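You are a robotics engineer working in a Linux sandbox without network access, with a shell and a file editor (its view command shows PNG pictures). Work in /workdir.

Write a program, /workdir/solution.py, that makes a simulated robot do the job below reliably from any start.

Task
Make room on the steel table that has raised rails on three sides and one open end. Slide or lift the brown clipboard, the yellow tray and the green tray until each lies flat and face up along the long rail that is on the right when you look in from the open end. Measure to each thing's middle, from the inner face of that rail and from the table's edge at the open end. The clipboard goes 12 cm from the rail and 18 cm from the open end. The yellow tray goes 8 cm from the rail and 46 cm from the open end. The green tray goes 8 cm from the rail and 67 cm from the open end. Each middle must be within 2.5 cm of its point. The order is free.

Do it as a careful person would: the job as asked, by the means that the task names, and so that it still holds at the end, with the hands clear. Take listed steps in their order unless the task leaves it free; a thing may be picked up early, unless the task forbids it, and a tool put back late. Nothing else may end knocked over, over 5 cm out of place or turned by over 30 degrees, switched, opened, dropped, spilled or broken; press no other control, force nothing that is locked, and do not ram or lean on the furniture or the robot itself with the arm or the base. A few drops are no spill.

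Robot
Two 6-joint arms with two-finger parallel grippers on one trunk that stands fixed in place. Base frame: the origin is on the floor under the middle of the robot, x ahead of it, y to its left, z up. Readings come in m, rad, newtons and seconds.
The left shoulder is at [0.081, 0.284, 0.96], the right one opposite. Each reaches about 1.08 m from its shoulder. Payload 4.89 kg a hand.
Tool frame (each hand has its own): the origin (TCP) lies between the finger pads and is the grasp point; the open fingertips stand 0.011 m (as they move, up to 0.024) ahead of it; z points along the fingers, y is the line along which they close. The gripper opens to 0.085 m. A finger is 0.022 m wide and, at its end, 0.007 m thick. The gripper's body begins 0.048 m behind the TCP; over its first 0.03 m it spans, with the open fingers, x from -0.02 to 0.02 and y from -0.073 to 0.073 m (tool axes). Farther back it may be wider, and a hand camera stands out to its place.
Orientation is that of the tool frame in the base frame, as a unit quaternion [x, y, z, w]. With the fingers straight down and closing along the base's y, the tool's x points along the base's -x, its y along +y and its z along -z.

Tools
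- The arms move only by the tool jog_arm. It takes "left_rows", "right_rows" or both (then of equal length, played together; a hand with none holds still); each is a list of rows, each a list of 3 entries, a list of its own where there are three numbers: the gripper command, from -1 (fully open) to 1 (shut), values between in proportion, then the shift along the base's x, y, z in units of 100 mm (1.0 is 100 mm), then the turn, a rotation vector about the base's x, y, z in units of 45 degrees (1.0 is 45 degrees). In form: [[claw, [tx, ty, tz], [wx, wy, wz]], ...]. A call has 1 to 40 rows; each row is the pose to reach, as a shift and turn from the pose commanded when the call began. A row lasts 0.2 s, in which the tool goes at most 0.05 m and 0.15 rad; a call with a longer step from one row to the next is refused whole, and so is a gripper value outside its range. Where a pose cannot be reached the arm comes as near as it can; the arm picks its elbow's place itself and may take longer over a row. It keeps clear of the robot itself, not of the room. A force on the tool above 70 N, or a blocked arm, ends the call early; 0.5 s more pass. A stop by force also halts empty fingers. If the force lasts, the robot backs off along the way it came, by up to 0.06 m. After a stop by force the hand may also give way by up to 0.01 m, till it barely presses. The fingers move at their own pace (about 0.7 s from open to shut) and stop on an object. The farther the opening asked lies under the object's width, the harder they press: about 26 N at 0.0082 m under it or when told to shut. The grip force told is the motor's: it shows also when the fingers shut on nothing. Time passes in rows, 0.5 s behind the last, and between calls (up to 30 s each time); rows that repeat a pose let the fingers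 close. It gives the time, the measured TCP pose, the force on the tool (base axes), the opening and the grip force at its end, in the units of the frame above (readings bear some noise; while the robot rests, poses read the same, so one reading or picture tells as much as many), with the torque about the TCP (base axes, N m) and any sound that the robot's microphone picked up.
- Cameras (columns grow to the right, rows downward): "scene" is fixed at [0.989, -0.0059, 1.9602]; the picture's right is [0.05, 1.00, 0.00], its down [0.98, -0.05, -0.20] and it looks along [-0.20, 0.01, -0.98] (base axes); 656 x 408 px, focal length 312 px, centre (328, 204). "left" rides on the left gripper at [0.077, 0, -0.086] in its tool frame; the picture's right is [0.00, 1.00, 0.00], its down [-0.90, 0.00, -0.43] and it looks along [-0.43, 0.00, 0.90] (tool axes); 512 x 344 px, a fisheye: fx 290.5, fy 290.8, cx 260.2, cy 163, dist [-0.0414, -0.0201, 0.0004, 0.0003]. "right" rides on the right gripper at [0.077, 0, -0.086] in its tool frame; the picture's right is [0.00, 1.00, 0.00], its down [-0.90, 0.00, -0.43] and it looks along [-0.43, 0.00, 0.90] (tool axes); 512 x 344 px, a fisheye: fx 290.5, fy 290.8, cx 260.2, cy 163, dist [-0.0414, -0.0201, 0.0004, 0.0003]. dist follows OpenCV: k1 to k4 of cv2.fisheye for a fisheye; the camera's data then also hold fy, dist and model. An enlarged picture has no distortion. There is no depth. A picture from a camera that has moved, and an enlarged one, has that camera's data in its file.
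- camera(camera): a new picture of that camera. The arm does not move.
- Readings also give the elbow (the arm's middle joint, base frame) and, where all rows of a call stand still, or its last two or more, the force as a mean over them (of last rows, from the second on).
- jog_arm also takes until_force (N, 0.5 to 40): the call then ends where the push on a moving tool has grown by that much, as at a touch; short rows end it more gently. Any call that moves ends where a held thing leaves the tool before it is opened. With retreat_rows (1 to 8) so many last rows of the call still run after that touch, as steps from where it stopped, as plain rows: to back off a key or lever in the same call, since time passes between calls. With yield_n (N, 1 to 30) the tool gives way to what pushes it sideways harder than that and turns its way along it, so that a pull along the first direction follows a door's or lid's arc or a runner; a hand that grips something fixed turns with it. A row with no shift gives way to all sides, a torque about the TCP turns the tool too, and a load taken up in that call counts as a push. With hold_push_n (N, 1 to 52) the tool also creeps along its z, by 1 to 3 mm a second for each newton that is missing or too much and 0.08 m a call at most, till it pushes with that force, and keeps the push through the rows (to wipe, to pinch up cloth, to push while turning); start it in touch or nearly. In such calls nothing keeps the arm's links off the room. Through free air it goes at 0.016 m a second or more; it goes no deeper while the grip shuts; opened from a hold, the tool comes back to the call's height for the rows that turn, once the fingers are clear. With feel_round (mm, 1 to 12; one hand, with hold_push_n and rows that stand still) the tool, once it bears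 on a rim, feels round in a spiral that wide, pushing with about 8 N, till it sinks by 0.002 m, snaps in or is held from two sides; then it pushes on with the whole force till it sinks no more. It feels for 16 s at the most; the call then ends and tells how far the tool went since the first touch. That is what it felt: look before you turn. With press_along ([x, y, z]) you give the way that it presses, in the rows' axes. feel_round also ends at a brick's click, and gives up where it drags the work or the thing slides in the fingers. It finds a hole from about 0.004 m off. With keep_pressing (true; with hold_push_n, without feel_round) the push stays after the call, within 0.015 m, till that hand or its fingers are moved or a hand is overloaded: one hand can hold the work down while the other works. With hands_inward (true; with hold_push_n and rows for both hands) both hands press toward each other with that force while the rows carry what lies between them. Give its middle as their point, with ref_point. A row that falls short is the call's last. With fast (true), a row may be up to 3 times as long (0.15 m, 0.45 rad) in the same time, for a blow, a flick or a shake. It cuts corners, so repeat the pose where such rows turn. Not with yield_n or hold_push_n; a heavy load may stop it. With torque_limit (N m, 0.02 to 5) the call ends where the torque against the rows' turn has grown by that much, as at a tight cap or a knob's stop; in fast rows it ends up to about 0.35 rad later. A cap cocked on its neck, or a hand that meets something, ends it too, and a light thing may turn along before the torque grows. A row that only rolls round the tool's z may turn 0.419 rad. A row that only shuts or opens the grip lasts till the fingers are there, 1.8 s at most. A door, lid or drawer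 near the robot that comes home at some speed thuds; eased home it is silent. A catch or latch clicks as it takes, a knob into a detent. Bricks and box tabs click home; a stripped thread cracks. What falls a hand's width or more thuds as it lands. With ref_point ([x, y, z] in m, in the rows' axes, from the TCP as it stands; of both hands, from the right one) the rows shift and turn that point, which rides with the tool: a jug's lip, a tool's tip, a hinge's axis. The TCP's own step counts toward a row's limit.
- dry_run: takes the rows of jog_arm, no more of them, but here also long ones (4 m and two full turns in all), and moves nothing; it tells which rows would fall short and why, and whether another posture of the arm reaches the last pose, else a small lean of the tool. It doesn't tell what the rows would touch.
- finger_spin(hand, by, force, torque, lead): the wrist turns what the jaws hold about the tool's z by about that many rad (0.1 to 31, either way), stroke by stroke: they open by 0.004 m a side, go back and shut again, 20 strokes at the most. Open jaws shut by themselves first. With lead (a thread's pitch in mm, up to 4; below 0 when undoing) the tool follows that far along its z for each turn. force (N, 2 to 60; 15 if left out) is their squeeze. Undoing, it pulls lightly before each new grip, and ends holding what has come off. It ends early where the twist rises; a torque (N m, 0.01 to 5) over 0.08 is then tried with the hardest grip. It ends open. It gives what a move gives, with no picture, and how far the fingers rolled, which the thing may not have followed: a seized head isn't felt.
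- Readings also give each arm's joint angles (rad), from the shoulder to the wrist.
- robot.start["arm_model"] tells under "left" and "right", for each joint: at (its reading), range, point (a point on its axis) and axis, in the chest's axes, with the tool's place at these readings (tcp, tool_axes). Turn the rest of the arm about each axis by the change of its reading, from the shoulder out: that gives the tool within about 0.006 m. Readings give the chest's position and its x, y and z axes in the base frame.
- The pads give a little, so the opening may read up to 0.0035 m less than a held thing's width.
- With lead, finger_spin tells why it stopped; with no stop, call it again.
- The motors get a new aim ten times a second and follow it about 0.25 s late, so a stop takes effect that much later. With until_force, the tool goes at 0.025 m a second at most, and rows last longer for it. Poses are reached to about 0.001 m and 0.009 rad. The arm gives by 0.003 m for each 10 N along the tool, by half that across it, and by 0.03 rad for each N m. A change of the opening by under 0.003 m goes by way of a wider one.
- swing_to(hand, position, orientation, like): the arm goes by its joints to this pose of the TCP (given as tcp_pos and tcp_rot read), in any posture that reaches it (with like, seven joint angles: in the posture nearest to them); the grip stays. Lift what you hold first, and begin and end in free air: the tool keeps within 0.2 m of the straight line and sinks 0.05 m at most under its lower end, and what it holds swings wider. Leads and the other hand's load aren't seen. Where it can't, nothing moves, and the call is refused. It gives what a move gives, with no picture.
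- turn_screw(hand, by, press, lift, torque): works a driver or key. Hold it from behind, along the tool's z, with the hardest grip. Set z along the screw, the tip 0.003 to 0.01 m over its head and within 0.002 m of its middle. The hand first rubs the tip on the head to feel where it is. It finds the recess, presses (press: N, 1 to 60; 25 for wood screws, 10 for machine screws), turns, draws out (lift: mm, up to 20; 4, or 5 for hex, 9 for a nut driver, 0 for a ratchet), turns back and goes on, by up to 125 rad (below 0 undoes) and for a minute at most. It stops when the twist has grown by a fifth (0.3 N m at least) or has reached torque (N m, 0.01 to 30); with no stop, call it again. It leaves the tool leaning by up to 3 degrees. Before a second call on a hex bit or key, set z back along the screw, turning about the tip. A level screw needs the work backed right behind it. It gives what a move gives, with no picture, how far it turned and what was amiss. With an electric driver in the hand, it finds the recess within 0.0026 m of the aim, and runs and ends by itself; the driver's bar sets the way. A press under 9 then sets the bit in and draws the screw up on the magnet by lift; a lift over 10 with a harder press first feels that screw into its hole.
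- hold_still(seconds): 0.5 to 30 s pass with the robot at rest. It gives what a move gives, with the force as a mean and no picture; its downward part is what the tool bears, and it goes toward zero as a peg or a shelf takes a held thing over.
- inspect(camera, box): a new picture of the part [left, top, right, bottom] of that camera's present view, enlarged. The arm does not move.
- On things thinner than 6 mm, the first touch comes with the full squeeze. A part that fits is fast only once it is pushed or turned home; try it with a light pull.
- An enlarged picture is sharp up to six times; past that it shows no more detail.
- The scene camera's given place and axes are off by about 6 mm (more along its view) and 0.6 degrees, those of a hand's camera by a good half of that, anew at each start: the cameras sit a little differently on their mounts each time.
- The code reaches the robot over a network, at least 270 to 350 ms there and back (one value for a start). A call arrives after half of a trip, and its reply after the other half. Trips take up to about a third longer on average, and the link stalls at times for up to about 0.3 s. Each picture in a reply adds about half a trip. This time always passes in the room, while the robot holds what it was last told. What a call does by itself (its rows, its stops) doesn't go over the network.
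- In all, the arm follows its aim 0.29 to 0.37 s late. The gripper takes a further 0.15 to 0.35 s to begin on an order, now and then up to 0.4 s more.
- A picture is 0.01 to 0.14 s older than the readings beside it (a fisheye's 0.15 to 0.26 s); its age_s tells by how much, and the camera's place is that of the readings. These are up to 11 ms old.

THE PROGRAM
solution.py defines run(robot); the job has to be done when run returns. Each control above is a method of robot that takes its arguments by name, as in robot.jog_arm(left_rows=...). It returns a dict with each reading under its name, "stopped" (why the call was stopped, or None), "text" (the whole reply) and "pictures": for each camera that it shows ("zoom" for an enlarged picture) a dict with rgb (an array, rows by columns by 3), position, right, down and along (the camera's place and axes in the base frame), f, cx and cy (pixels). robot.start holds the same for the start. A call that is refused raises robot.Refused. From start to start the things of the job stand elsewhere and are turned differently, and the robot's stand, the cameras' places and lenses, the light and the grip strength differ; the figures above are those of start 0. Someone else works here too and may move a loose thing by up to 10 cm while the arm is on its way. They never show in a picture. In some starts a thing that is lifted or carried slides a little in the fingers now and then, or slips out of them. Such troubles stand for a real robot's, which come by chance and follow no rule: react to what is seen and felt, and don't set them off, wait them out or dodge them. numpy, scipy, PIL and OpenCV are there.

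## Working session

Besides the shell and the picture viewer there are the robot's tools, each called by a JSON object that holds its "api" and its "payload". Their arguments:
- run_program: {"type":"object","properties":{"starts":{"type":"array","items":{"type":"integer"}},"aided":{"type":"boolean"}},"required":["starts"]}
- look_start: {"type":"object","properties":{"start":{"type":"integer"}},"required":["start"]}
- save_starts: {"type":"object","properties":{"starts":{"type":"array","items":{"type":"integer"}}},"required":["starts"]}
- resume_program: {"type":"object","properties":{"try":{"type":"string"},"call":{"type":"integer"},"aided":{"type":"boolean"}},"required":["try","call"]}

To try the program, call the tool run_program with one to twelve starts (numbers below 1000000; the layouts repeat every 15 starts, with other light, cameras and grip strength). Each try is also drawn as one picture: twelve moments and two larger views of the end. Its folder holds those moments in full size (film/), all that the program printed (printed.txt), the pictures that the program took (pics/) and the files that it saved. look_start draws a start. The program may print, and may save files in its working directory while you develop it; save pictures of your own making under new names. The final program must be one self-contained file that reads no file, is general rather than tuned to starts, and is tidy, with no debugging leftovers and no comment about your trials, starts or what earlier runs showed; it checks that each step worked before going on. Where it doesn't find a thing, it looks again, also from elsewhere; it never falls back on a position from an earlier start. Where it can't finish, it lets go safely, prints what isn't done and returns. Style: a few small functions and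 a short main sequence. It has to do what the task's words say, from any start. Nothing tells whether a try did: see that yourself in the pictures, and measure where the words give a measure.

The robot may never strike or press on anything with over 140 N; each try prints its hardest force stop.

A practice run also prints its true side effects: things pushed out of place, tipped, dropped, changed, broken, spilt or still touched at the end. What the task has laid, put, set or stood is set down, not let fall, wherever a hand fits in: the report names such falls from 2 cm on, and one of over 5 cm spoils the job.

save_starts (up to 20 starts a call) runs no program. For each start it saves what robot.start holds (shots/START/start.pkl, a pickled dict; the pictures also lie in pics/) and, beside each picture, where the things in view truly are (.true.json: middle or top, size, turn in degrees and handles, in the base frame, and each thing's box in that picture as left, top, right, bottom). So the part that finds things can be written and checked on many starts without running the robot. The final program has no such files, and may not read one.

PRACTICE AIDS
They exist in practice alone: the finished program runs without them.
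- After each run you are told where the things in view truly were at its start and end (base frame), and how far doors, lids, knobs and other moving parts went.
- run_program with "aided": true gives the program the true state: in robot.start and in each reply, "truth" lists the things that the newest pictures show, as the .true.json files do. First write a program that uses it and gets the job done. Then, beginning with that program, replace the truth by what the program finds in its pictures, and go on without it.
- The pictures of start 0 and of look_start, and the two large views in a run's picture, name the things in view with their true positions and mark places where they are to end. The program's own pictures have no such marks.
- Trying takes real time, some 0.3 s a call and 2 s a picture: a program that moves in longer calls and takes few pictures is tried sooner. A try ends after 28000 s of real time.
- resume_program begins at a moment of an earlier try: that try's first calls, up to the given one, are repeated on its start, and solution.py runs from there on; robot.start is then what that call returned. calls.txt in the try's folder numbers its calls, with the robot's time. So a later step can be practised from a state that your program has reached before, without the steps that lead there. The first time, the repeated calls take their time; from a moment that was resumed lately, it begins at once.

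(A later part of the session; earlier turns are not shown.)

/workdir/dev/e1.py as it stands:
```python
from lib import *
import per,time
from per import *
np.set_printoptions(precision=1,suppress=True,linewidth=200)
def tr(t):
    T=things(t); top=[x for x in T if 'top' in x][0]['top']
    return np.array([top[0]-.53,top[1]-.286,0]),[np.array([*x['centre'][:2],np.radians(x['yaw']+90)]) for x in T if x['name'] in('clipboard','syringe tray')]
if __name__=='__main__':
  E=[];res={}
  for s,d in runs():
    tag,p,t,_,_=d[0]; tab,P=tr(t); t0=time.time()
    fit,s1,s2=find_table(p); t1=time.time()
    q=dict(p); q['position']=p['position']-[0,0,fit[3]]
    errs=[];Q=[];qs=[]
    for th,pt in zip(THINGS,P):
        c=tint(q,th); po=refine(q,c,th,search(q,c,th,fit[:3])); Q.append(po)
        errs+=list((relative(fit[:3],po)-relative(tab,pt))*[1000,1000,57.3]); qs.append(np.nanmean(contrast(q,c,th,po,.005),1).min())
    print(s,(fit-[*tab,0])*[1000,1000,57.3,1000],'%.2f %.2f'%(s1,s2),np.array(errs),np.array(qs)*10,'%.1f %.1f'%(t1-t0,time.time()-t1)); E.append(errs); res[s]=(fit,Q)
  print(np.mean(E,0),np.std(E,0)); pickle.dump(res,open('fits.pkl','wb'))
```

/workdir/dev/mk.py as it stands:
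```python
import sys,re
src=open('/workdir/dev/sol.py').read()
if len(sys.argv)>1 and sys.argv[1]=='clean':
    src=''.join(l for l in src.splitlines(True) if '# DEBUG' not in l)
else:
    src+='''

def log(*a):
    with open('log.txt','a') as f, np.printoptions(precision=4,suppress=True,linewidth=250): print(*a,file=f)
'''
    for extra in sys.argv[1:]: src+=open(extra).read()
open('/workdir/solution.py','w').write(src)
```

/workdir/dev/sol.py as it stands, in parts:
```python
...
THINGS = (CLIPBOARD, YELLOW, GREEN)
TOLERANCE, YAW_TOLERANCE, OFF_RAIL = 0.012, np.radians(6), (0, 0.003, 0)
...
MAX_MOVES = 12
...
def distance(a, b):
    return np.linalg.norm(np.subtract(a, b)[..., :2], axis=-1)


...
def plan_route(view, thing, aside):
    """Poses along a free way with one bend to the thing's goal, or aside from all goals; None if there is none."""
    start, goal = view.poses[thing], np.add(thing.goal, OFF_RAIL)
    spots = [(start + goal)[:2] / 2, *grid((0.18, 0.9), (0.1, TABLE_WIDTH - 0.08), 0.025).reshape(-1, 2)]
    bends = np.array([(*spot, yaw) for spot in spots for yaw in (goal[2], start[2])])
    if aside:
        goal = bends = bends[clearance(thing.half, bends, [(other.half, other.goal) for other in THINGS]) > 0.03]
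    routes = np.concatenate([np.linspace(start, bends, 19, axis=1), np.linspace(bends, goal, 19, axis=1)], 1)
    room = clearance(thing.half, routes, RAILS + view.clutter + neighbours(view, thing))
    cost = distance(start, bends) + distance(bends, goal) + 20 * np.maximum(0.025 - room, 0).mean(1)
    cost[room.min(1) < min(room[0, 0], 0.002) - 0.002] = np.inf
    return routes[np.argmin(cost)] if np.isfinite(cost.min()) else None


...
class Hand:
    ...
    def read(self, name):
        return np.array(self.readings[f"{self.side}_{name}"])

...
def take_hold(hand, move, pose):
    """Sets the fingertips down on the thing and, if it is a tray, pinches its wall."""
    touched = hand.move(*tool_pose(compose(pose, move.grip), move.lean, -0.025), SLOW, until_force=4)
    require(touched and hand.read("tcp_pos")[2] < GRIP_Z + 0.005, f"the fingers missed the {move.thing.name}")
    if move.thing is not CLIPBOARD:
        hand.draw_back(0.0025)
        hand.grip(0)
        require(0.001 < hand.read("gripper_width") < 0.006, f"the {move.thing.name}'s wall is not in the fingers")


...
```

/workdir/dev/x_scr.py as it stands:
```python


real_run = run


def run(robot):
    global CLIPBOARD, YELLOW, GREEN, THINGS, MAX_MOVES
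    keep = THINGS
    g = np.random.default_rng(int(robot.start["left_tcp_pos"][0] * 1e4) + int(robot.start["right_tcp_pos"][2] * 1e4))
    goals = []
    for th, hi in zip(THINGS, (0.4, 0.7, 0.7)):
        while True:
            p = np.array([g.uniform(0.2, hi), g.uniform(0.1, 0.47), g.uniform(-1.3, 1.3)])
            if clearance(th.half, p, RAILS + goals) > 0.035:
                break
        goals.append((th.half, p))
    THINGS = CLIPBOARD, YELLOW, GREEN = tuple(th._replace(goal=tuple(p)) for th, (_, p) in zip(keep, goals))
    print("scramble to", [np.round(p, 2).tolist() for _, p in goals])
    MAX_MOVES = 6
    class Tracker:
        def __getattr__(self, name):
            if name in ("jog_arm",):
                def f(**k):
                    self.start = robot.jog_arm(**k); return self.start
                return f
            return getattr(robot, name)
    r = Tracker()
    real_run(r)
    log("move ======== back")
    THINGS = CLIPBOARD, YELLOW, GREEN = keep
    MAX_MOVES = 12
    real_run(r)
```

View /workdir/runs/018_start4/film.png

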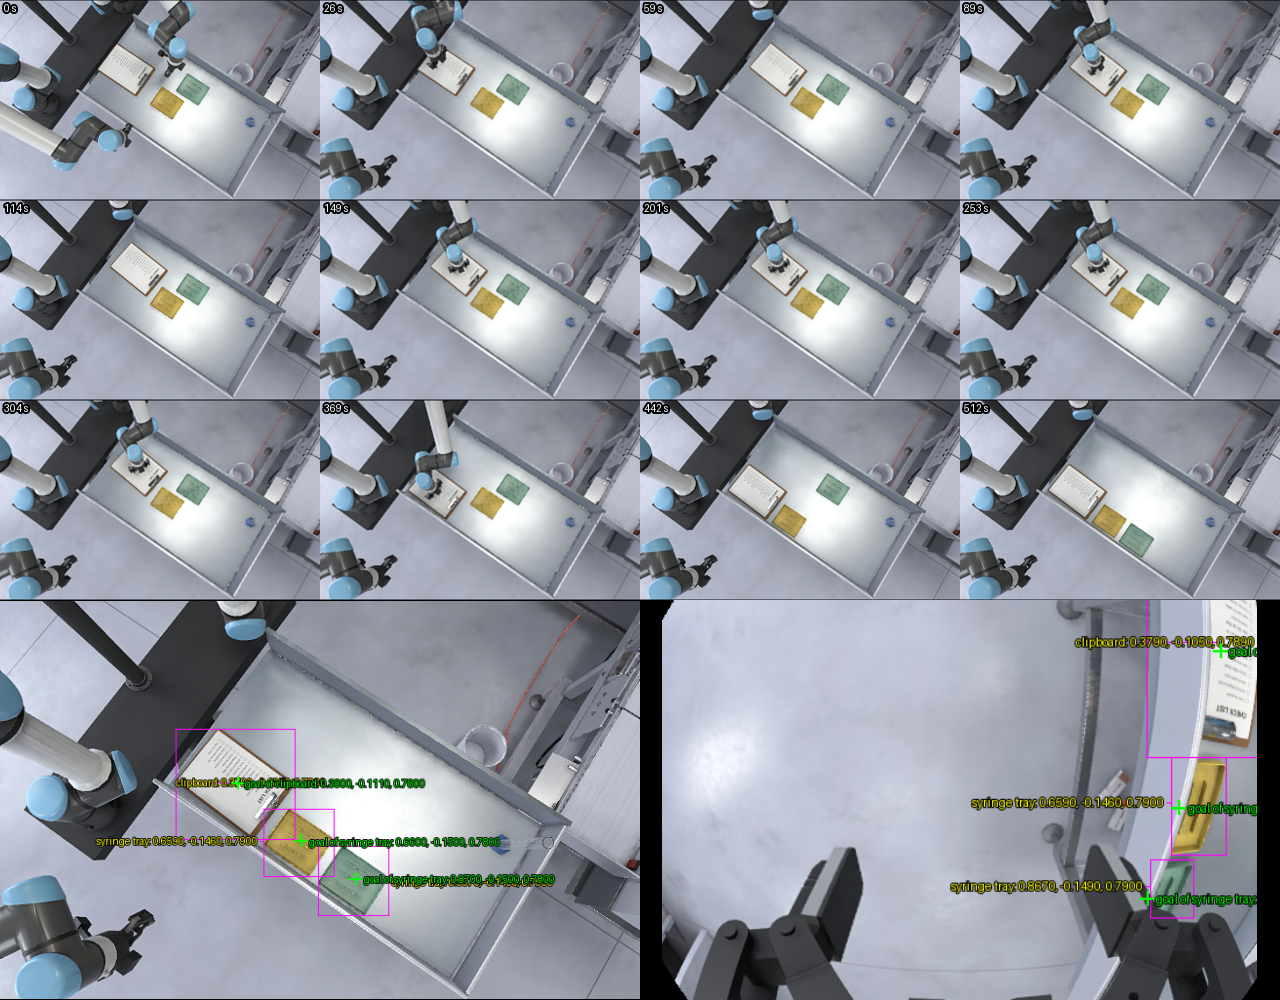

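```bash
cd /workdir/dev; echo "[$(cat ../runs/018_start9/printed.txt)]"; ls ../runs/018_start9/pics; python3 - <<'E'
s=open('sol.py').read()
def rep(a,b):
    global s
    assert s.count(a)==1,a
    s=s.replace(a,b)
rep('for yaw in (goal[2], start[2])])','for yaw in np.linspace(goal[2], start[2], 3)])')
rep('''    cost = distance(start, bends) + distance(bends, goal) + 20 * np.maximum(0.025 - room, 0).mean(1)
''','''    length = np.linalg.norm(np.diff(routes, axis=1) * (1, 1, 0.6), axis=-1).sum(1)
    cost = length + 20 * np.maximum(0.025 - room, 0).mean(1)
''')
open('sol.py','w').write(s)
t=open('x_scr.py').read()
t=t.replace("""    for th, hi in zip(THINGS, (0.4, 0.7, 0.7)):
        while True:
""","""    for th, hi in zip(THINGS, (0.3, 0.75, 0.75)):
        for _ in range(5000):
""").replace("    MAX_MOVES = 6\n","    MAX_MOVES = 5\n    global in_place\n    in_place = lambda thing, pose: distance(pose, thing.goal) < (0.03 if thing.goal[2] else TOLERANCE) and abs(pose[2] - thing.goal[2]) < (0.3 if thing.goal[2] else YAW_TOLERANCE)\n")
open('x_scr.py','w').write(t)
E
cat t2.py; time python3 t2.py; python3 mk.py x_scr.py
```

```text
[]
000_left.json
000_left.png
000_right.json
000_right.png
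000_scene.json
000_scene.png
import sol,time,numpy as np
from sol import *
from lib import load
from e1 import tr
sol.log=lambda *a:None
np.set_printoptions(precision=3,suppress=True)
for s in range(15):
    st,t=load(s); tab,P=tr(t)
    poses={th:compose(inverse(tab),p) for th,p in zip(THINGS,P)}
    print('layout',s)
    for i in range(10):
        todo=[th for th in THINGS if not in_place(th,poses[th])]
        if not todo: break
        v=View('scene',None,tab,1,poses,[]); t0=time.time(); m=plan(v,todo,[])
        room=clearance(m.thing.half,m.route,neighbours(v,m.thing))
        print('  ',m.thing.name,m.side,m.grip,round(np.degrees(m.lean)),len(m.route),m.route[0],m.route[min(18,len(m.route)-1)],m.route[-1],'room %.3f %.3f'%(room[0],room.min()),'%.1fs'%(time.time()-t0))
        poses[m.thing]=m.route[-1]
layout 0
   clipboard left (np.float64(0.0), np.float64(0.0), np.float64(0.0)) 0 38 [0.21  0.377 0.   ] [0.18  0.275 0.   ] [0.18  0.123 0.   ] room 0.013 0.013 2.5s
   yellow tray left (np.float64(-0.06), np.float64(0.06899999999999999), np.float64(0.0)) 0 38 [0.471 0.209 0.   ] [0.48 0.2  0.  ] [0.46  0.083 0.   ] room 0.043 0.032 2.0s
   green tray left (np.float64(-0.06), np.float64(0.06899999999999999), np.float64(0.0)) 30 38 [0.766 0.338 0.   ] [0.755 0.3   0.   ] [0.67  0.083 0.   ] room 0.130 0.034 0.6s
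layout 1
   clipboard left (np.float64(0.0), np.float64(0.0), np.float64(0.0)) 0 38 [0.297 0.41  0.   ] [0.23  0.375 0.   ] [0.18  0.123 0.   ] room 0.071 0.022 1.6s
   yellow tray left (np.float64(-0.06), np.float64(0.06899999999999999), np.float64(0.0)) 0 38 [0.496 0.154 0.   ] [0.48 0.15 0.  ] [0.46  0.083 0.   ] room 0.053 0.032 1.4s
   green tray left (np.float64(-0.06), np.float64(0.06899999999999999), np.float64(0.0)) 15 38 [0.725 0.32  0.   ] [0.705 0.25  0.   ] [0.67  0.083 0.   ] room 0.095 0.034 1.0s
layout 2
   clipboard left (np.float64(0.0), np.float64(0.0), np.float64(0.0)) 0 38 [0.132 0.349 0.   ] [0.156 0.236 0.   ] [0.18  0.123 0.   ] room 0.090 0.042 2.2s
   yellow tray left (np.float64(-0.06), np.float64(0.06899999999999999), np.float64(0.0)) 0 38 [0.47 0.27 0.  ] [0.455 0.2   0.   ] [0.46  0.083 0.   ] room 0.042 0.027 1.2s
   green tray left (np.float64(-0.06), np.float64(-0.06899999999999999), np.float64(0.0)) 30 31 [0.66  0.487 0.   ] [0.665 0.285 0.   ] [0.668 0.162 0.   ] room 0.232 0.030 0.6s
   green tray left (np.float64(-0.06), np.float64(0.06899999999999999), np.float64(0.0)) 15 38 [0.668 0.162 0.   ] [0.68 0.15 0.  ] [0.67  0.083 0.   ] room 0.032 0.032 0.6s
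layout 3
   clipboard left (np.float64(0.0), np.float64(0.0), np.float64(0.0)) 0 38 [0.202 0.375 0.   ] [0.205 0.35  0.   ] [0.18  0.123 0.   ] room 0.082 0.079 2.1s
   yellow tray left (np.float64(-0.06), np.float64(0.06899999999999999), np.float64(0.0)) 0 38 [0.532 0.21  0.   ] [0.53 0.2  0.  ] [0.46  0.083 0.   ] room 0.084 0.032 1.3s
   green tray left (np.float64(-0.06), np.float64(0.06899999999999999), np.float64(0.0)) 30 38 [0.792 0.273 0.   ] [0.78 0.25 0.  ] [0.67  0.083 0.   ] room 0.156 0.034 1.0s
layout 4
   clipboard left (np.float64(0.0), np.float64(0.0), np.float64(0.0)) 0 38 [0.141 0.279 0.   ] [0.161 0.201 0.   ] [0.18  0.123 0.   ] room 0.100 0.061 2.8s
   yellow tray left (np.float64(-0.06), np.float64(0.06899999999999999), np.float64(0.0)) 0 38 [0.489 0.243 0.   ] [0.48 0.2  0.  ] [0.46  0.083 0.   ] room 0.025 0.025 1.3s
   green tray left (np.float64(-0.06), np.float64(0.06899999999999999), np.float64(0.0)) 15 38 [0.577 0.41  0.   ] [0.655 0.3   0.   ] [0.67  0.083 0.   ] room 0.149 0.023 1.0s
layout 5
   clipboard left (np.float64(0.0), np.float64(0.0), np.float64(0.0)) 0 38 [0.17  0.455 0.   ] [0.18 0.25 0.  ] [0.18  0.123 0.   ] room 0.048 0.026 1.9s
   yellow tray left (np.float64(-0.06), np.float64(0.06899999999999999), np.float64(0.0)) 0 38 [0.454 0.222 0.   ] [0.455 0.2   0.   ] [0.46  0.083 0.   ] room 0.026 0.026 1.6s
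   green tray left (np.float64(-0.06), np.float64(0.06899999999999999), np.float64(0.0)) 15 38 [0.601 0.414 0.   ] [0.655 0.3   0.   ] [0.67  0.083 0.   ] room 0.173 0.023 0.8s
layout 6
   clipboard left (np.float64(0.0), np.float64(0.0), np.float64(0.0)) 0 38 [0.18  0.456 0.   ] [0.18 0.25 0.  ] [0.18  0.123 0.   ] room 0.064 0.064 2.3s
   yellow tray left (np.float64(-0.06), np.float64(0.06899999999999999), np.float64(0.0)) 0 38 [0.492 0.229 0.   ] [0.48 0.2  0.  ] [0.46  0.083 0.   ] room 0.064 0.032 1.4s
   green tray left (np.float64(-0.06), np.float64(0.06899999999999999), np.float64(0.0)) 30 38 [0.755 0.403 0.   ] [0.755 0.4   0.   ] [0.67  0.083 0.   ] room 0.178 0.034 0.8s
layout 7
   clipboard left (np.float64(0.0), np.float64(0.0), np.float64(0.0)) 0 38 [0.218 0.298 0.   ] [0.18  0.225 0.   ] [0.18  0.123 0.   ] room 0.014 0.014 2.0s
   yellow tray left (np.float64(-0.06), np.float64(0.06899999999999999), np.float64(0.0)) 0 38 [0.48  0.168 0.   ] [0.48 0.15 0.  ] [0.46  0.083 0.   ] room 0.052 0.032 1.2s
   green tray left (np.float64(-0.06), np.float64(0.06899999999999999), np.float64(0.0)) 15 38 [0.757 0.291 0.   ] [0.755 0.275 0.   ] [0.67  0.083 0.   ] room 0.121 0.034 0.6s
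layout 8
   clipboard left (np.float64(0.0), np.float64(0.0), np.float64(0.0)) 0 38 [0.141 0.34  0.   ] [0.161 0.231 0.   ] [0.18  0.123 0.   ] room 0.081 0.042 1.9s
   yellow tray left (np.float64(-0.06), np.float64(0.06899999999999999), np.float64(0.0)) 0 38 [0.47  0.159 0.   ] [0.48 0.15 0.  ] [0.46  0.083 0.   ] room 0.042 0.032 1.5s
   green tray left (np.float64(-0.06), np.float64(0.06899999999999999), np.float64(0.0)) 15 38 [0.698 0.412 0.   ] [0.68  0.325 0.   ] [0.67  0.083 0.   ] room 0.187 0.034 0.9s
layout 9
   clipboard left (np.float64(0.0), np.float64(0.0), np.float64(0.0)) 0 38 [0.194 0.343 0.   ] [0.18  0.275 0.   ] [0.18  0.123 0.   ] room 0.023 0.023 2.7s
   yellow tray left (np.float64(-0.06), np.float64(0.06899999999999999), np.float64(0.0)) 0 38 [0.465 0.212 0.   ] [0.455 0.175 0.   ] [0.46  0.083 0.   ] room 0.037 0.027 1.9s
   green tray left (np.float64(-0.06), np.float64(0.06899999999999999), np.float64(0.0)) 15 38 [0.8   0.256 0.   ] [0.78  0.225 0.   ] [0.67  0.083 0.   ] room 0.164 0.034 0.9s
layout 10
   clipboard left (np.float64(0.0), np.float64(0.0), np.float64(0.0)) 0 38 [0.163 0.379 0.   ] [0.18 0.3  0.  ] [0.18  0.123 0.   ] room 0.070 0.053 3.0s
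   yellow tray left (np.float64(-0.06), np.float64(0.06899999999999999), np.float64(0.0)) 0 38 [0.481 0.186 0.   ] [0.48  0.175 0.   ] [0.46  0.083 0.   ] room 0.051 0.032 1.8s
   green tray left (np.float64(-0.06), np.float64(0.06899999999999999), np.float64(0.0)) 15 38 [0.683 0.379 0.   ] [0.68  0.325 0.   ] [0.67  0.083 0.   ] room 0.154 0.034 0.9s
layout 11
   clipboard left (np.float64(0.0), np.float64(0.0), np.float64(0.0)) 0 38 [0.339 0.425 0.   ] [0.23 0.4  0.  ] [0.18  0.123 0.   ] room 0.046 0.019 2.2s
   yellow tray left (np.float64(-0.06), np.float64(0.06899999999999999), np.float64(0.0)) 0 38 [0.494 0.194 0.   ] [0.48  0.175 0.   ] [0.46  0.083 0.   ] room 0.061 0.032 2.0s
   green tray left (np.float64(-0.06), np.float64(0.06899999999999999), np.float64(0.0)) 15 38 [0.731 0.258 0.   ] [0.73 0.25 0.  ] [0.67  0.083 0.   ] room 0.095 0.034 1.0s
layout 12
   clipboard left (np.float64(0.0), np.float64(0.0), np.float64(0.0)) 0 38 [0.135 0.237 0.   ] [0.158 0.18  0.   ] [0.18  0.123 0.   ] room 0.101 0.056 2.3s
   yellow tray left (np.float64(-0.06), np.float64(0.06899999999999999), np.float64(0.0)) 0 38 [0.484 0.163 0.   ] [0.48 0.15 0.  ] [0.46  0.083 0.   ] room 0.026 0.026 1.3s
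   green tray left (np.float64(-0.06), np.float64(0.06899999999999999), np.float64(0.0)) 15 38 [0.624 0.331 0.   ] [0.655 0.275 0.   ] [0.67  0.083 0.   ] room 0.106 0.021 0.9s
layout 13
   clipboard left (np.float64(0.0), np.float64(0.0), np.float64(0.0)) 0 38 [0.267 0.123 0.   ] [0.23  0.175 0.   ] [0.18  0.123 0.   ] room 0.018 0.018 2.0s
   yellow tray left (np.float64(-0.06), np.float64(0.06899999999999999), np.float64(0.0)) 0 38 [0.533 0.175 0.   ] [0.48  0.125 0.   ] [0.46  0.083 0.   ] room 0.013 0.013 1.6s
   green tray left (np.float64(-0.06), np.float64(0.06899999999999999), np.float64(0.0)) 30 38 [0.722 0.294 0.   ] [0.705 0.25  0.   ] [0.67  0.083 0.   ] room 0.086 0.034 1.0s
layout 14
   clipboard left (np.float64(0.0), np.float64(0.0), np.float64(0.0)) 0 38 [0.165 0.243 0.   ] [0.18  0.225 0.   ] [0.18  0.123 0.   ] room 0.091 0.076 2.5s
   yellow tray left (np.float64(-0.06), np.float64(0.06899999999999999), np.float64(0.0)) 0 38 [0.504 0.194 0.   ] [0.505 0.175 0.   ] [0.46  0.083 0.   ] room 0.076 0.032 1.2s
   green tray left (np.float64(-0.06), np.float64(-0.06899999999999999), np.float64(0.0)) 15 32 [0.613 0.451 0.   ] [0.655 0.325 0.   ] [0.665 0.164 0.   ] room 0.185 0.024 0.8s
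   green tray left (np.float64(-0.06), np.float64(0.06899999999999999), np.float64(0.0)) 15 38 [0.665 0.164 0.   ] [0.68 0.15 0.  ] [0.67  0.083 0.   ] room 0.029 0.029 0.6s
real	1m13.005s
user	1m6.360s
sys	0m5.908s
```

{"api": "run_program", "payload": {"starts": [9,1,3,5,8,12], "aided": true}}

```text
start 9: the program ran to its end; ended at 465 s after 138 calls; force stops 0; side effects: none; picture: runs/019_start9/film.png
truly, at the start (base frame, m): clipboard middle [0.394, 0.162, 0.789], turned -90.0 degrees; collecting table top [0.73, 0.105, 0.78], turned -90.0 degrees; syringe tray middle [0.665, 0.031, 0.79], turned -90.0 degrees; syringe tray middle [1.0, 0.075, 0.79], turned -90.0 degrees
truly, at the end (base frame, m): clipboard middle [0.379, -0.05, 0.789], turned -88.0 degrees; collecting table top [0.73, 0.105, 0.78], turned -90.0 degrees; syringe tray middle [0.658, -0.099, 0.79], turned -90.0 degrees; syringe tray middle [0.872, -0.094, 0.79], turned -90.0 degrees
scramble to [[0.27, 0.3, 0.87], [0.67, 0.34, 0.76], [0.5, 0.15, -0.62]]
Not in place: clipboard, yellow tray, green tray.
All three lie in place.

start 1: the program ran to its end; ended at 526 s after 160 calls; force stops 0; side effects: none; picture: runs/019_start1/film.png
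truly, at the start (base frame, m): clipboard middle [0.597, 0.279, 0.789], turned -90.0 degrees; collecting table top [0.83, 0.155, 0.78], turned -90.0 degrees; syringe tray middle [0.796, 0.023, 0.79], turned -90.0 degrees; syringe tray middle [1.025, 0.189, 0.79], turned -90.0 degrees
truly, at the end (base frame, m): clipboard middle [0.478, -0.005, 0.789], turned -91.0 degrees; collecting table top [0.83, 0.155, 0.78], turned -90.0 degrees; syringe tray middle [0.758, -0.049, 0.79], turned -90.0 degrees; syringe tray middle [0.967, -0.059, 0.79], turned -90.0 degrees
scramble to [[0.23, 0.28, -0.34], [0.71, 0.43, -0.04], [0.6, 0.11, 0.01]]
Looking again: the yellow tray's wall is not in the fingers.
All three lie in place.
All three lie in place.

start 3: the program ran to its end; ended at 363 s after 112 calls; force stops 0; side effects: none; picture: runs/019_start3/film.png
truly, at the start (base frame, m): clipboard middle [0.452, 0.144, 0.789], turned -90.0 degrees; collecting table top [0.78, 0.055, 0.78], turned -90.0 degrees; syringe tray middle [0.782, -0.021, 0.79], turned -90.0 degrees; syringe tray middle [1.042, 0.042, 0.79], turned -90.0 degrees
truly, at the end (base frame, m): clipboard middle [0.429, -0.103, 0.789], turned -90.0 degrees; collecting table top [0.78, 0.055, 0.78], turned -90.0 degrees; syringe tray middle [0.707, -0.142, 0.79], turned -91.0 degrees; syringe tray middle [0.911, -0.144, 0.79], turned -90.0 degrees
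scramble to [[0.23, 0.35, 0.14], [0.59, 0.42, 0.13], [0.63, 0.17, -0.76]]
All three lie in place.
All three lie in place.

start 5: the program ran to its end; ended at 520 s after 154 calls; force stops 0; side effects: none; picture: runs/019_start5/film.png
truly, at the start (base frame, m): clipboard middle [0.47, 0.324, 0.789], turned -90.0 degrees; collecting table top [0.83, 0.155, 0.78], turned -90.0 degrees; syringe tray middle [0.754, 0.091, 0.79], turned -90.0 degrees; syringe tray middle [0.901, 0.283, 0.79], turned -90.0 degrees
truly, at the end (base frame, m): clipboard middle [0.484, -0.006, 0.789], turned -88.0 degrees; collecting table top [0.83, 0.155, 0.78], turned -90.0 degrees; syringe tray middle [0.762, -0.052, 0.79], turned -90.0 degrees; syringe tray middle [0.973, -0.051, 0.79], turned -90.0 degrees
scramble to [[0.26, 0.32, 1.24], [0.6, 0.31, 0.88], [0.74, 0.18, 1.11]]
Not in place: clipboard, green tray.
All three lie in place.

start 8: the program ran to its end; ended at 459 s after 142 calls; force stops 0; side effects: none; picture: runs/019_start8/film.png
truly, at the start (base frame, m): clipboard middle [0.391, 0.159, 0.789], turned -90.0 degrees; collecting table top [0.78, 0.105, 0.78], turned -90.0 degrees; syringe tray middle [0.72, -0.022, 0.79], turned -90.0 degrees; syringe tray middle [0.948, 0.231, 0.79], turned -90.0 degrees
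truly, at the end (base frame, m): clipboard middle [0.432, -0.052, 0.789], turned -90.0 degrees; collecting table top [0.78, 0.105, 0.78], turned -90.0 degrees; syringe tray middle [0.711, -0.097, 0.79], turned -90.0 degrees; syringe tray middle [0.923, -0.097, 0.79], turned -90.0 degrees
scramble to [[0.22, 0.25, -0.09], [0.56, 0.4, -0.16], [0.72, 0.19, -0.14]]
Looking again: the clipboard has been moved.
All three lie in place.
All three lie in place.

start 12: the program ran to its end; ended at 448 s after 135 calls; force stops 0; side effects: none; picture: runs/019_start12/film.png
truly, at the start (base frame, m): clipboard middle [0.385, 0.056, 0.789], turned -90.0 degrees; collecting table top [0.78, 0.105, 0.78], turned -90.0 degrees; syringe tray middle [0.734, -0.018, 0.79], turned -90.0 degrees; syringe tray middle [0.874, 0.15, 0.79], turned -90.0 degrees
truly, at the end (base frame, m): clipboard middle [0.429, -0.054, 0.789], turned -89.0 degrees; collecting table top [0.78, 0.105, 0.78], turned -90.0 degrees; syringe tray middle [0.708, -0.1, 0.79], turned -90.0 degrees; syringe tray middle [0.915, -0.102, 0.79], turned -89.0 degrees
scramble to [[0.2, 0.32, 1.04], [0.68, 0.18, -0.34], [0.72, 0.42, -0.11]]
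Not in place: clipboard, yellow tray, green tray.
All three lie in place.
```

```bash
cd /workdir/dev; for s in 9 1 5 12; do echo == $s; sed -n '/======== back/,$p' ../runs/019_start$s/log.txt | grep -E "^move|^view|stopped" | grep -vE "as much as was asked|held thing" | sed 's/  */ /g; s/np.float64//g; s/(\([-0-9.]\{1,6\}\)[0-9]*)/\1/g' | cut -c1-165 | sed 's/view scene \[[^]]*\] [0-9.]*/v/; s/\[[^]]*\] 0\.[0-9]*$//'; done; echo; grep -h "stopped" ../runs/01[5-9]_*/log.txt | sed 's/.*stopped in row [0-9]* //' | cut -c1-70 | sort | uniq -c; grep -h "^jog" ../runs/01[5-9]_*/log.txt | grep -v "None$" | grep -v "stopped in row" | head
```

```text
== 9
move ======== back
v [0.2542 0.3039 0.1948] [0.5284 0.4519 0.7473] [0.801 0.2536 0.0003] 
move clipboard left (0.0, 0.0, 0.0) 0.0 38 [0.2542 0.3039 0.1948] [0.255 0.3 0.1948] [0.18 0.123 0. ]
v [0.1751 0.1304 0.0264] [0.5247 0.4518 0.7466] [0.7971 0.2535 0.0002] 
move green tray left (-0.06, 0.0689, 0.0) 0.2617993877991494 38 [0.7971 0.2535 0.0002] [0.78 0.225 0. ] [0.67 0.083 0. ]
v [0.176 0.1301 0.028 ] [0.5253 0.4523 0.7487] [0.6708 0.085 0.0019] 
move yellow tray left (-0.06, 0.0689, 0.0) 0.5235987755982988 38 [0.5253 0.4523 0.7487] [0.455 0.3 0.3744] [0.46 0.083 0. ]
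v [0.176 0.13 0.0277] [0.4566 0.08 0.0031] [0.6712 0.0849 0.0024] 
== 1
move ======== back
v [ 0.2359 0.2866 -0.3207] [ 0.7053 0.4372 -0.0436] [0.6039 0.1131 0.0149] 
move clipboard left (0.0, 0.0, 0.0) 0.0 38 [ 0.2359 0.2866 -0.3207] [ 0.23 0.275 -0.3207] [0.18 0.123 0. ]
v [ 0.1808 0.1267 -0.012 ] [ 0.7063 0.4372 -0.0438] [0.605 0.1132 0.0159] 
move green tray left (-0.06, 0.0689, 0.0) 0.2617993877991494 38 [0.605 0.1132 0.0159] [0.63 0.125 0.008] [0.67 0.083 0. ]
v [ 0.1807 0.1268 -0.0126] [ 0.7063 0.4373 -0.0434] [ 0.6697 0.0733 -0.0027] 
move yellow tray left (-0.06, -0.068, 0.0) 0.2617993877991494 28 [ 0.7063 0.4373 -0.0434] [0.455 0.225 0. ] [0.4572 0.1619 0. ]
v [ 0.1807 0.1267 -0.0119] [0.4604 0.1631 0.0087] [ 0.6697 0.0733 -0.0024] 
move yellow tray left (-0.06, 0.0689, 0.0) 0.0 38 [0.4604 0.1631 0.0087] [0.455 0.15 0.0043] [0.46 0.083 0. ]
v [ 0.1807 0.1266 -0.0122] [0.4603 0.0834 0.0087] [ 0.6697 0.0732 -0.0026] 
== 5
move ======== back
v [0.2665 0.3074 0.7612] [0.5997 0.3165 0.8673] [0.7305 0.2497 0.8849] 
move clipboard left (0.0, 0.0, 0.0) 0.0 38 [0.2665 0.3074 0.7612] [0.23 0.25 0.3806] [0.18 0.123 0. ]
v [0.1943 0.142 0.1767] [0.6007 0.3165 0.8678] [0.7316 0.2498 0.8855] 
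move clipboard left (0.0, 0.0, 0.0) 0.0 38 [0.1943 0.142 0.1767] [0.18 0.175 0.0883] [0.18 0.123 0. ]
v [0.1833 0.1255 0.034 ] [0.6007 0.3165 0.8679] [0.7317 0.2498 0.8858] 
move yellow tray left (-0.06, 0.0689, 0.0) 0.0 38 [0.6007 0.3165 0.8679] [0.48 0.3 0.4339] [0.46 0.083 0. ]
v [0.1832 0.1254 0.0337] [0.4612 0.0806 0.0079] [0.7317 0.2498 0.887 ] 
move green tray left (-0.086, 0.0429, -1.570) 0.5235987755982988 38 [0.7317 0.2498 0.887 ] [0.73 0.25 0.887] [0.67 0.083 0. ]
v [0.1833 0.1251 0.0347] [0.4614 0.0803 0.0066] [ 0.6708 0.0823 -0.0066] 
== 12
move ======== back
v [0.1986 0.3099 0.3227] [ 0.4878 0.1646 -0.0001] [ 0.6288 0.3334 -0.0016] 
move clipboard left (0.0, 0.0, 0.0) 0.0 38 [0.1986 0.3099 0.3227] [0.18 0.25 0.1613] [0.18 0.123 0. ]
v [0.1797 0.128 0.0198] [ 0.4868 0.1646 -0.0002] [ 0.6279 0.3334 -0.0005] 
move yellow tray left (-0.06, 0.0689, 0.0) 0.0 38 [ 0.4868 0.1646 -0.0002] [0.48 0.15 0. ] [0.46 0.083 0. ]
v [0.1797 0.1278 0.02 ] [0.4602 0.0823 0.0075] [ 0.6278 0.3332 -0.0016] 
move green tray left (-0.06, 0.0689, 0.0) 0.2617993877991494 38 [ 0.6278 0.3332 -0.0016] [0.655 0.3 0. ] [0.67 0.083 0. ]
v [0.1809 0.1291 0.0199] [0.4632 0.0833 0.0075] [0.6731 0.0812 0.011 ] 

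      1 (left hand): the arm was blocked; the commanded pose is now the measur
    178 (left hand): the force on the tool changed by as much as was asked; th
     42 (left hand): the held thing left the tool; the commanded pose is now t
      8 (right hand): the force on the tool changed by as much as was asked; t
      4 (right hand): the held thing left the tool; the commanded pose is now 
```

```bash
cd /workdir/dev; sed -n '/======== back/,$p' ../runs/019_start1/log.txt | grep -A14 "^move green" | sed 's/  */ /g; s/np.float64//g' | cut -c1-150; grep -h "^drift" ../runs/01[5-9]_*/log.txt | python3 -c "
import sys,re,numpy as np
L=sys.stdin.read().splitlines(); V=np.array([np.array(re.findall(r'\[(.*?)\]',l)[0].split(),float) for l in L if '[' in l])
d=np.hypot(V[:,0],V[:,1]); print(len(L),'none',len(L)-len(V)); print(np.sort(d*1000).round(1)[-40:]); print(np.sort(np.abs(V[:,2])).round(3)[-20:])"
```

```text
move green tray left ((-0.06), (0.06899999999999999), (0.0)) 0.2617993877991494 38 [0.605 0.1132 0.0159] [0.63 0.125 0.008] [0.67 0.083 0. ]
jog left 355.7 [0.7988 0.0433 0.9619] [-0.8 -0.4 -0.4] 0.0305 0.0 None
outline green tray fisheye [ 0.9055 -0.0182 0.0124 0.9825] [0.401 0.9415 0.9218 0.8599]
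jog left 358.3 [0.8027 0.0486 0.9619] [-0.4 0.4 0.2] 0.0305 0.0 None
jog left 366.4 [0.8437 0.0506 0.8096] [-0.5 0.1 0.6] 0.0305 0.2 stopped in row 21 (left hand): the force on the tool changed by as much as was asked; 
jog left 367.9 [0.8431 0.0502 0.811 ] [ 0.1 -0.5 -0.3] 0.0305 0.1 None
jog left 370.6 [0.8431 0.0502 0.811 ] [ 0. -0.1 0.1] 0.0027 33.3 None
outline green tray None [ 0.9003 -0.0233 0.0175 0.9998] [0.9768 0.3656 0.6453 0.936 ]
drift [-0.0001 0.0009 -0.0024]
jog left 380.5 [0.9091 0.0201 0.8108] [-0.2 1.2 3.3] 0.0027 33.6 None
jog left 382.9 [0.909 0.02 0.8099] [ 0.5 0.2 -0.5] 0.0302 0.0 None
jog left 388.4 [0.8681 0.0198 0.9631] [0.1 0.2 0.4] 0.0302 0.1 None
jog left 395.0 [0.5007 0.6409 1.1203] [ 0.1 -1.1 0.5] 0.0845 0.1 None
jog right 396.6 [ 0.4995 -0.5206 1.1204] [-0.2 0.5 -0.4] 0.0853 0.0 None
rails [ 0.28 -0.1398 0.0039 0.9997] 0.7772629457298843
181 none 5
[ 2.4  2.4  2.4  2.5  2.7  2.7  2.7  2.7  2.8  2.9  2.9  2.9  3.1  3.3
  3.3  3.3  3.6  4.   4.2  4.3  4.3  4.7  4.7  4.8  4.8  4.8  5.   5.5
  6.9 61.1 61.4 62.  69.9 71.9 73.2 74.  76.4 81.8 84.2 95.2]
[0.008 0.008 0.008 0.009 0.009 0.009 0.01  0.01  0.01  0.01  0.011 0.011
 0.012 0.013 0.013 0.014 0.016 0.017 0.021 0.038]
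```

```bash
cd /workdir/dev; sed -n '/======== back/,$p' ../runs/019_start1/log.txt | grep -E "^rails|^view|outline green" | sed 's/  */ /g; s/np.float64//g' | cut -c1-150; ls ../runs/019_start1/pics/*zoom.png | tail -22 | xargs -n1 basename | tr '\n' ' '
```

```text
rails [ 0.28 -0.1398 0.004 0.9997] 0.7782390394712092
outline green tray None [ 0.9003 -0.0242 0.0188 0.9945] [0.9779 0.9643 0.9831 0.9473]
view scene [ 0.297 -0.1397 0.004 ] 0.9997327629424815 [ 0.2359 0.2866 -0.3207] [ 0.7053 0.4372 -0.0436] [0.6039 0.1131 0.0149] [-0.024 0.208 0. ] 0.05
rails [ 0.28 -0.1398 0.004 0.9998] 0.7829460286913005
outline green tray None [ 0.9004 -0.0242 0.0199 0.9946] [0.981 0.9587 0.9804 0.9506]
view scene [ 0.296 -0.1398 0.004 ] 0.9997741389013977 [ 0.1808 0.1267 -0.012 ] [ 0.7063 0.4372 -0.0438] [0.605 0.1132 0.0159] [-0.024 0.208 0. ] 0.055
outline green tray fisheye [ 0.9055 -0.0182 0.0124 0.9825] [0.401 0.9415 0.9218 0.8599]
outline green tray None [ 0.9003 -0.0233 0.0175 0.9998] [0.9768 0.3656 0.6453 0.936 ]
rails [ 0.28 -0.1398 0.0039 0.9997] 0.7772629457298843
outline green tray None [ 0.9652 -0.0639 0.0012 0.9952] [0.978 0.9535 0.982 0.1281]
view scene [ 0.296 -0.1397 0.0039] 0.9996860801103326 [ 0.1807 0.1268 -0.0126] [ 0.7063 0.4373 -0.0434] [ 0.6697 0.0733 -0.0027] [-0.024 0.208 0. ] 0.
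rails [ 0.28 -0.1398 0.0038 0.9997] 0.7793926665607106
outline green tray None [ 0.9652 -0.0639 0.0014 0.9954] [0.9789 0.9515 0.9811 0.1401]
view scene [ 0.296 -0.1397 0.0038] 0.9996986359989135 [ 0.1807 0.1267 -0.0119] [0.4604 0.1631 0.0087] [ 0.6697 0.0733 -0.0024] [-0.024 0.208 0. ] 0.05
rails [ 0.28 -0.1397 0.0038 0.9996] 0.7772204102699034
outline green tray None [ 0.9652 -0.0639 0.0012 0.9952] [0.9773 0.9523 0.9842 0.1456]
view scene [ 0.296 -0.1397 0.0038] 0.9996212885468982 [ 0.1807 0.1266 -0.0122] [0.4603 0.0834 0.0087] [ 0.6697 0.0732 -0.0026] [-0.024 0.208 0. ] 0.05
119_zoom.png 120_zoom.png 126_zoom.png 133_zoom.png 134_zoom.png 135_zoom.png 136_zoom.png 144_zoom.png 152_zoom.png 153_zoom.png 154_zoom.png 155_zoom.png 163_zoom.png 171_zoom.png 172_zoom.png 173_zoom.png 174_zoom.png 182_zoom.png 190_zoom.png 191_zoom.png 192_zoom.png 193_zoom.png 
```

```bash
cd /workdir/dev; sed -i 's/hand.draw_back(0.0025)/hand.draw_back(0.004)/' sol.py; python3 mk.py clean; awk 'length>120{print FILENAME": "FNR": "length}' ../solution.py; wc -l ../solution.py; python3 -m pyflakes ../solution.py 2>&1 | head; grep -nE "log\(|DEBUG|open\(" ../solution.py; sed -n '1,50p;255,460p' ../solution.py
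```

```text
477 ../solution.py
python3.13: No module named pyflakes
139:    return cv2.GaussianBlur(np.log(picture["rgb"].mean(-1, dtype=np.float32) + 8), (0, 0), blur)
145:    log = np.log(rgb + 8)
"""Slides the clipboard and the two trays to their places along the table's right rail.

A pose is (x, y, yaw). The table's frame has its origin where the right rail's inner face meets the
open end, and its x along that rail. A box is the half sizes and the pose of a rectangle.
"""
from collections import namedtuple
from functools import partial
from itertools import product

import cv2
import numpy as np
from scipy.optimize import minimize
from scipy.signal import find_peaks
from scipy.spatial.transform import Rotation

TABLE_Z, TABLE_LENGTH, TABLE_WIDTH = 0.78, 1.086, 0.572
RAIL_HEIGHT, RAIL_THICKNESS = 0.10, 0.014
RAILS = [((0.6, 0.1), (0.6, -0.1, 0)), ((0.6, 0.1), (0.6, TABLE_WIDTH + 0.1, 0)),
         ((0.1, 0.6), (TABLE_LENGTH + 0.1, 0.3, 0))]

Thing = namedtuple("Thing", "name half height rim hue hue_span chroma goal")
CLIPBOARD = Thing("clipboard", (0.160, 0.114), 0.003, 0.012, 45, 25, 0.30, (0.18, 0.12, 0))
YELLOW = Thing("yellow tray", (0.088, 0.071), 0.020, 0.071, 12, 22, 0.55, (0.46, 0.08, 0))
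GREEN = Thing("green tray", (0.088, 0.071), 0.020, 0.071, -55, 45, 0.20, (0.67, 0.08, 0))
CYLINDER = Thing("measuring cylinder", (0.025, 0.025), 0.010, 0.030, -152, 24, 0.28, None)
THINGS = (CLIPBOARD, YELLOW, GREEN)
TOLERANCE, YAW_TOLERANCE, OFF_RAIL = 0.012, np.radians(6), (0, 0.003, 0)

SHOULDERS = {"left": (0.06, 0.42, 0.96), "right": (0.06, -0.42, 0.96)}
PARKING = {"left": (0.5, 0.64, 1.12), "right": (0.5, -0.52, 1.12)}
LOOKOUTS = {"left": (0.32, 0.12, 1.3), "right": (0.32, -0.02, 1.3)}
HAND_HALF, FINGERS_HALF = (0.135, 0.085), (0.018, 0.024)
FULL_OPENING, PRESS_OPENING, PINCH_OPENING = 0.085, 0.07, 0.03
GRIP_Z, CLEAR_Z, HOVER = TABLE_Z + 0.028, TABLE_Z + 0.15, 0.16
DOWN, LEANS = Rotation.from_quat([0, 1, 0, 0]), np.radians([0, 15, 30, 40])
ANY_YAW, ANY_SCALE = np.radians(np.arange(-90, 90, 3)), (0.97, 1, 1.03)
CORNERS = np.array([(1, 1), (1, -1), (-1, -1), (-1, 1)])
FAST, SLOW = 0.045, 0.012
MAX_MOVES = 12

View = namedtuple("View", "camera picture table scale poses clutter")
Move = namedtuple("Move", "thing side grip lean route")


class Trouble(Exception):
    """A step did not work out."""


def require(condition, complaint):
    if not condition:
    whole = shoot(robot, camera)
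    table, scale = find_rails(whole)
    poses = {}
    for thing in THINGS:
        close = close_up(robot, camera, whole, thing, search(whole, thing, table, ANY_YAW)[0])
        poses[thing] = outline(close, thing, table, ANY_YAW, least=0.3)
        require(poses[thing] is not None, f"the {thing.name} does not show")
    end = enlarge(robot, camera, whole, (0.2, 0.33), compose(table, (0.02, TABLE_WIDTH / 2, 0)))
    table = compose(table, (open_edge(end, table, poses), 0, 0))
    poses = {thing: compose(inverse(table), pose) / (scale, scale, 1) for thing, pose in poses.items()}
    foot, share = search(whole, CYLINDER, table, [0])
    clutter = [((0.05, 0.05), compose(inverse(table), foot))] if share > 0.1 else []
    return View(camera, whole, table, scale, poses, clutter)


def as_seen(view, pose):
    """A pose on the table in the base frame, as the view's camera has it."""
    return compose(view.table, pose * (view.scale, view.scale, 1))


# ---------------------------------------------------------------- planning

def in_place(thing, pose):
    return distance(pose, thing.goal) < TOLERANCE and abs(pose[2]) < YAW_TOLERANCE


def neighbours(view, thing):
    return [(other.half, pose) for other, pose in view.poses.items() if other is not thing]


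def plan_route(view, thing, aside):
    """Poses along a free way with one bend to the thing's goal, or aside from all goals; None if there is none."""
    start, goal = view.poses[thing], np.add(thing.goal, OFF_RAIL)
    spots = [(start + goal)[:2] / 2, *grid((0.18, 0.9), (0.1, TABLE_WIDTH - 0.08), 0.025).reshape(-1, 2)]
    bends = np.array([(*spot, yaw) for spot in spots for yaw in np.linspace(goal[2], start[2], 3)])
    if aside:
        goal = bends = bends[clearance(thing.half, bends, [(other.half, other.goal) for other in THINGS]) > 0.03]
    routes = np.concatenate([np.linspace(start, bends, 19, axis=1), np.linspace(bends, goal, 19, axis=1)], 1)
    room = clearance(thing.half, routes, RAILS + view.clutter + neighbours(view, thing))
    length = np.linalg.norm(np.diff(routes, axis=1) * (1, 1, 0.6), axis=-1).sum(1)
    cost = length + 20 * np.maximum(0.025 - room, 0).mean(1)
    cost[room.min(1) < min(room[0, 0], 0.002) - 0.002] = np.inf
    return routes[np.argmin(cost)] if np.isfinite(cost.min()) else None


def grips(thing):
    """Hand poses in the thing's frame: on the clipboard's middle, or astride a tray's wall near a corner."""
    for quarter, wall in product((0, 1, -1, 2), (1, -1)):
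        x, y = thing.half[::-1] if quarter % 2 else thing.half
        spot = (0, 0) if thing is CLIPBOARD else (0.028 - x, wall * (y - 0.002))
        yield tuple(compose((0, 0, quarter * np.pi / 2), (*spot, 0)))


def tool_pose(pose, lean, back):
    """The TCP's position and rotation at a hand pose, leaning and drawn back along the fingers."""
    rotation = Rotation.from_rotvec(pose * (0, 0, 1)) * Rotation.from_rotvec((0, -lean, 0)) * DOWN
    return pose * (1, 1, 0) + (0, 0, GRIP_Z) - rotation.apply((0, 0, back)), rotation


def wrist(side, poses, lean, back):
    """Where the forearm ends at these hand poses: the place, its height and its distance from the shoulder."""
    shoulder, (positions, rotations) = np.array(SHOULDERS[side]), tool_pose(poses, lean, back)
    fingers = rotations.apply((0, 0, 1))
    x, y, z = (positions - 0.242 * fingers - shoulder).T
    out = np.sqrt(np.maximum(x ** 2 + y ** 2 - 0.134 ** 2, 0))
    heading = np.arctan2(y, x) + np.sign(shoulder[1]) * np.arctan2(0.134, out)
    ahead = np.stack([np.cos(heading), np.sin(heading)], -1)
    tilt = np.arctan2((fingers[:, :2] * ahead).sum(1), -fingers[:, 2])
    out, z = out - 0.1 * np.cos(tilt), z - 0.1 * np.sin(tilt)
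    return shoulder[:2] + out[:, None] * ahead, shoulder[2] + z, np.hypot(out, z)


def moves_along(view, thing, route):
    """Each way to hold the thing, with as much of the route as hand and arm can follow, and a merit."""
    for grip, lean, side in product(grips(thing), LEANS, SHOULDERS):
        hand = compose(route, grip)
        body = compose(hand, (-0.13 * np.sin(lean), 0, 0))
        (spots, heights, spans), hovering = (wrist(side, compose(view.table, hand), lean, back) for back in (0, HOVER))
        spans = np.maximum(spans, hovering[2])
        off_rails = np.maximum(heights - TABLE_Z - RAIL_HEIGHT, inside_rails(view.table, spots))
        count = np.cumprod((clearance(HAND_HALF, body, RAILS + view.clutter) > 0) & (off_rails > 0.075)
                           & (clearance(FINGERS_HALF, hand, neighbours(view, thing)) > 0)
                           & (spans > 0.3) & (spans < 0.84) & (np.abs(hand[:, 2]) < 1.8)).sum()
        if count and np.abs(route[count - 1] - route[0]).max() > 0.008:
            merit = count - 10 * lean ** 2 - 200 * max(spans[:count].max() - 0.77, 0)
            yield Move(thing, side, grip, lean, route[:count]), merit


def plan(view, todo, failed):
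    """The best move toward a goal or, where all are blocked, out of the way; grips that keep failing count less."""
    for aside in (False, True):
        routes = {thing: plan_route(view, thing, aside) for thing in todo}
        moves = [(move, merit - 6 * (failed.count(move[:4]) // 2)) for thing, route in routes.items()
                 if route is not None for move, merit in moves_along(view, thing, route)]
        if moves:
            return max(moves, key=lambda pair: pair[1])[0]
    raise Trouble("no thing has a free way within reach")


# ---------------------------------------------------------------- moving

class Hand:
    """One arm with its newest readings."""

    def __init__(self, robot, side):
        self.robot, self.side, self.readings, self.opening = robot, side, robot.start, FULL_OPENING

    def read(self, name):
        return np.array(self.readings[f"{self.side}_{name}"])

    def jog(self, shifts, turns, **options):
        """Plays these shifts and turns, lets the arm settle, and tells why it was stopped, if it was."""
        claw = 1 - 2 * self.opening / FULL_OPENING
        rows = [[claw, list(shift / 0.1), list(turn / (np.pi / 4))] for shift, turn in zip(shifts, turns)]
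        self.readings = self.robot.jog_arm(**{f"{self.side}_rows": rows + 2 * rows[-1:]}, **options)
        return self.readings["stopped"]

    def grip(self, opening):
        self.opening = opening
        self.jog(np.zeros((3, 3)), np.zeros((3, 3)))

    def move(self, position, rotation, pace, **options):
        """Goes straight toward this TCP pose, easing in and out, by at most `pace` a row."""
        shift = position - self.read("tcp_pos")
        turn = (rotation * Rotation.from_quat(self.read("tcp_rot")).inv()).as_rotvec()
        count = int(np.pi / 2 * max(np.linalg.norm(shift) / pace, np.linalg.norm(turn) / 0.14)) + 1
        shares = (1 - np.cos(np.linspace(0, np.pi, count + 1)[1:, None])) / 2
        return self.jog(shares * shift, shares * turn, **options)

    def travel(self, position, rotation, opening):
        """Goes to this TCP pose through free air."""
        self.opening = opening
        self.move(position, rotation, FAST)
        require(np.linalg.norm(position - self.read("tcp_pos")) < 0.01, f"the {self.side} hand did not get through")

    def draw_back(self, length):
        rotation = Rotation.from_quat(self.read("tcp_rot"))
        self.move(self.read("tcp_pos") - rotation.apply((0, 0, length)), rotation, SLOW)

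    def park(self):
        """Lets go, rises above the rails and leaves the scene camera's view of the table."""
        if self.opening < PINCH_OPENING:
            self.grip(PINCH_OPENING)
        for _ in range(4):
            if self.read("tcp_pos")[2] < CLEAR_Z:
                self.draw_back(GRIP_Z + HOVER - self.read("tcp_pos")[2])
        require(self.read("tcp_pos")[2] >= CLEAR_Z, f"the {self.side} hand does not come free")
        self.travel(PARKING[self.side], DOWN, FULL_OPENING)


def survey(robot, hands):
    """Looks with the scene camera and, where that fails, with each hand's camera from above the table."""
    for camera in ("scene", "scene", "left", "right", None):
        for hand in hands.values():
            hand.park()
        require(camera, "no camera shows the table with all three things")
        try:
            if camera in hands:
                hands[camera].travel(LOOKOUTS[camera], DOWN, FULL_OPENING)
            return look(robot, camera)
        except (Trouble, robot.Refused) as trouble:
            print(f"Looking with the {camera} camera: {trouble}.")


def approach(robot, hand, view, move):
    """Brings the hand over its grip; gives the thing's pose as the hand's camera sees it."""
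    thing, expected = move.thing, as_seen(view, move.route[0])
    opening = PRESS_OPENING if thing is CLIPBOARD else PINCH_OPENING
    hand.travel(*tool_pose(compose(expected, move.grip), move.lean, HOVER), opening)
    pose = outline(shoot(robot, hand.side), thing, view.table, [move.route[0, 2]], least=0.15)
    require(pose is not None and distance(pose, expected) < 0.05, f"the {thing.name} is not where it was")
    hand.travel(*tool_pose(compose(pose, move.grip), move.lean, HOVER), opening)
    return pose


def take_hold(hand, move, pose):
    """Sets the fingertips down on the thing and, if it is a tray, pinches its wall."""
    touched = hand.move(*tool_pose(compose(pose, move.grip), move.lean, -0.025), SLOW, until_force=4)
    require(touched and hand.read("tcp_pos")[2] < GRIP_Z + 0.005, f"the fingers missed the {move.thing.name}")
    if move.thing is not CLIPBOARD:
        hand.draw_back(0.004)
        hand.grip(0)
        require(0.001 < hand.read("gripper_width") < 0.006, f"the {move.thing.name}'s wall is not in the fingers")


def drift(robot, view, move):
    """How the thing has shifted since the survey, as far as the scene camera can tell past the arm."""
    before, now = as_seen(view, move.route[0]), None
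    if view.camera == "scene":
        close = close_up(robot, "scene", view.picture, move.thing, before)
        now = outline(close, move.thing, view.table, [move.route[0, 2]], least=0.5, scales=[view.scale])
    return np.zeros(3) if now is None else compose(inverse(before), now)


def slide(robot, hand, view, move):
    """Slides the thing along its route: the clipboard under the fingertips, a tray by its wall."""
    pose = approach(robot, hand, view, move)
    take_hold(hand, move, pose)
    held = compose(pose, drift(robot, view, move))
    require(distance(held, pose) < 0.02, f"the {move.thing.name} has been moved")
    table, tcp = compose(pose, inverse(move.route[0])), hand.read("tcp_pos") * (1, 1, 0)
    steps = compose(compose(table, move.route), compose(inverse(held), tcp)) - tcp
    options = dict(hold_push_n=8, press_along=[0, 0, -1]) if move.thing is CLIPBOARD else dict(until_force=10)
    stopped = hand.jog(steps * (1, 1, 0), steps * (0, 0, 1), **options)
    require(not stopped, f"the {move.thing.name}'s slide ended early")
```

```bash
cd /workdir/dev; time timeout 560 python3 t13.py near 90 2>&1 | sed 's/np.float64//g' | cut -c1-260
```

```text
ok 90 of 90 moves [ 0  0  0 72 18] lean (array([ 0, 15, 30, 40]), array([179,  76,  27,   6])) right 2
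33 True 3 0.8123381451079571 [('c', 'l', 0, 38), ('y', 'l', 0, 38), ('g', 'l', 40, 38)]
78 True 3 0.8187216231725608 [('c', 'l', 0, 38), ('y', 'l', 0, 38), ('g', 'l', 40, 38)]
real	5m31.354s
user	9m20.015s
sys	0m51.841s
```

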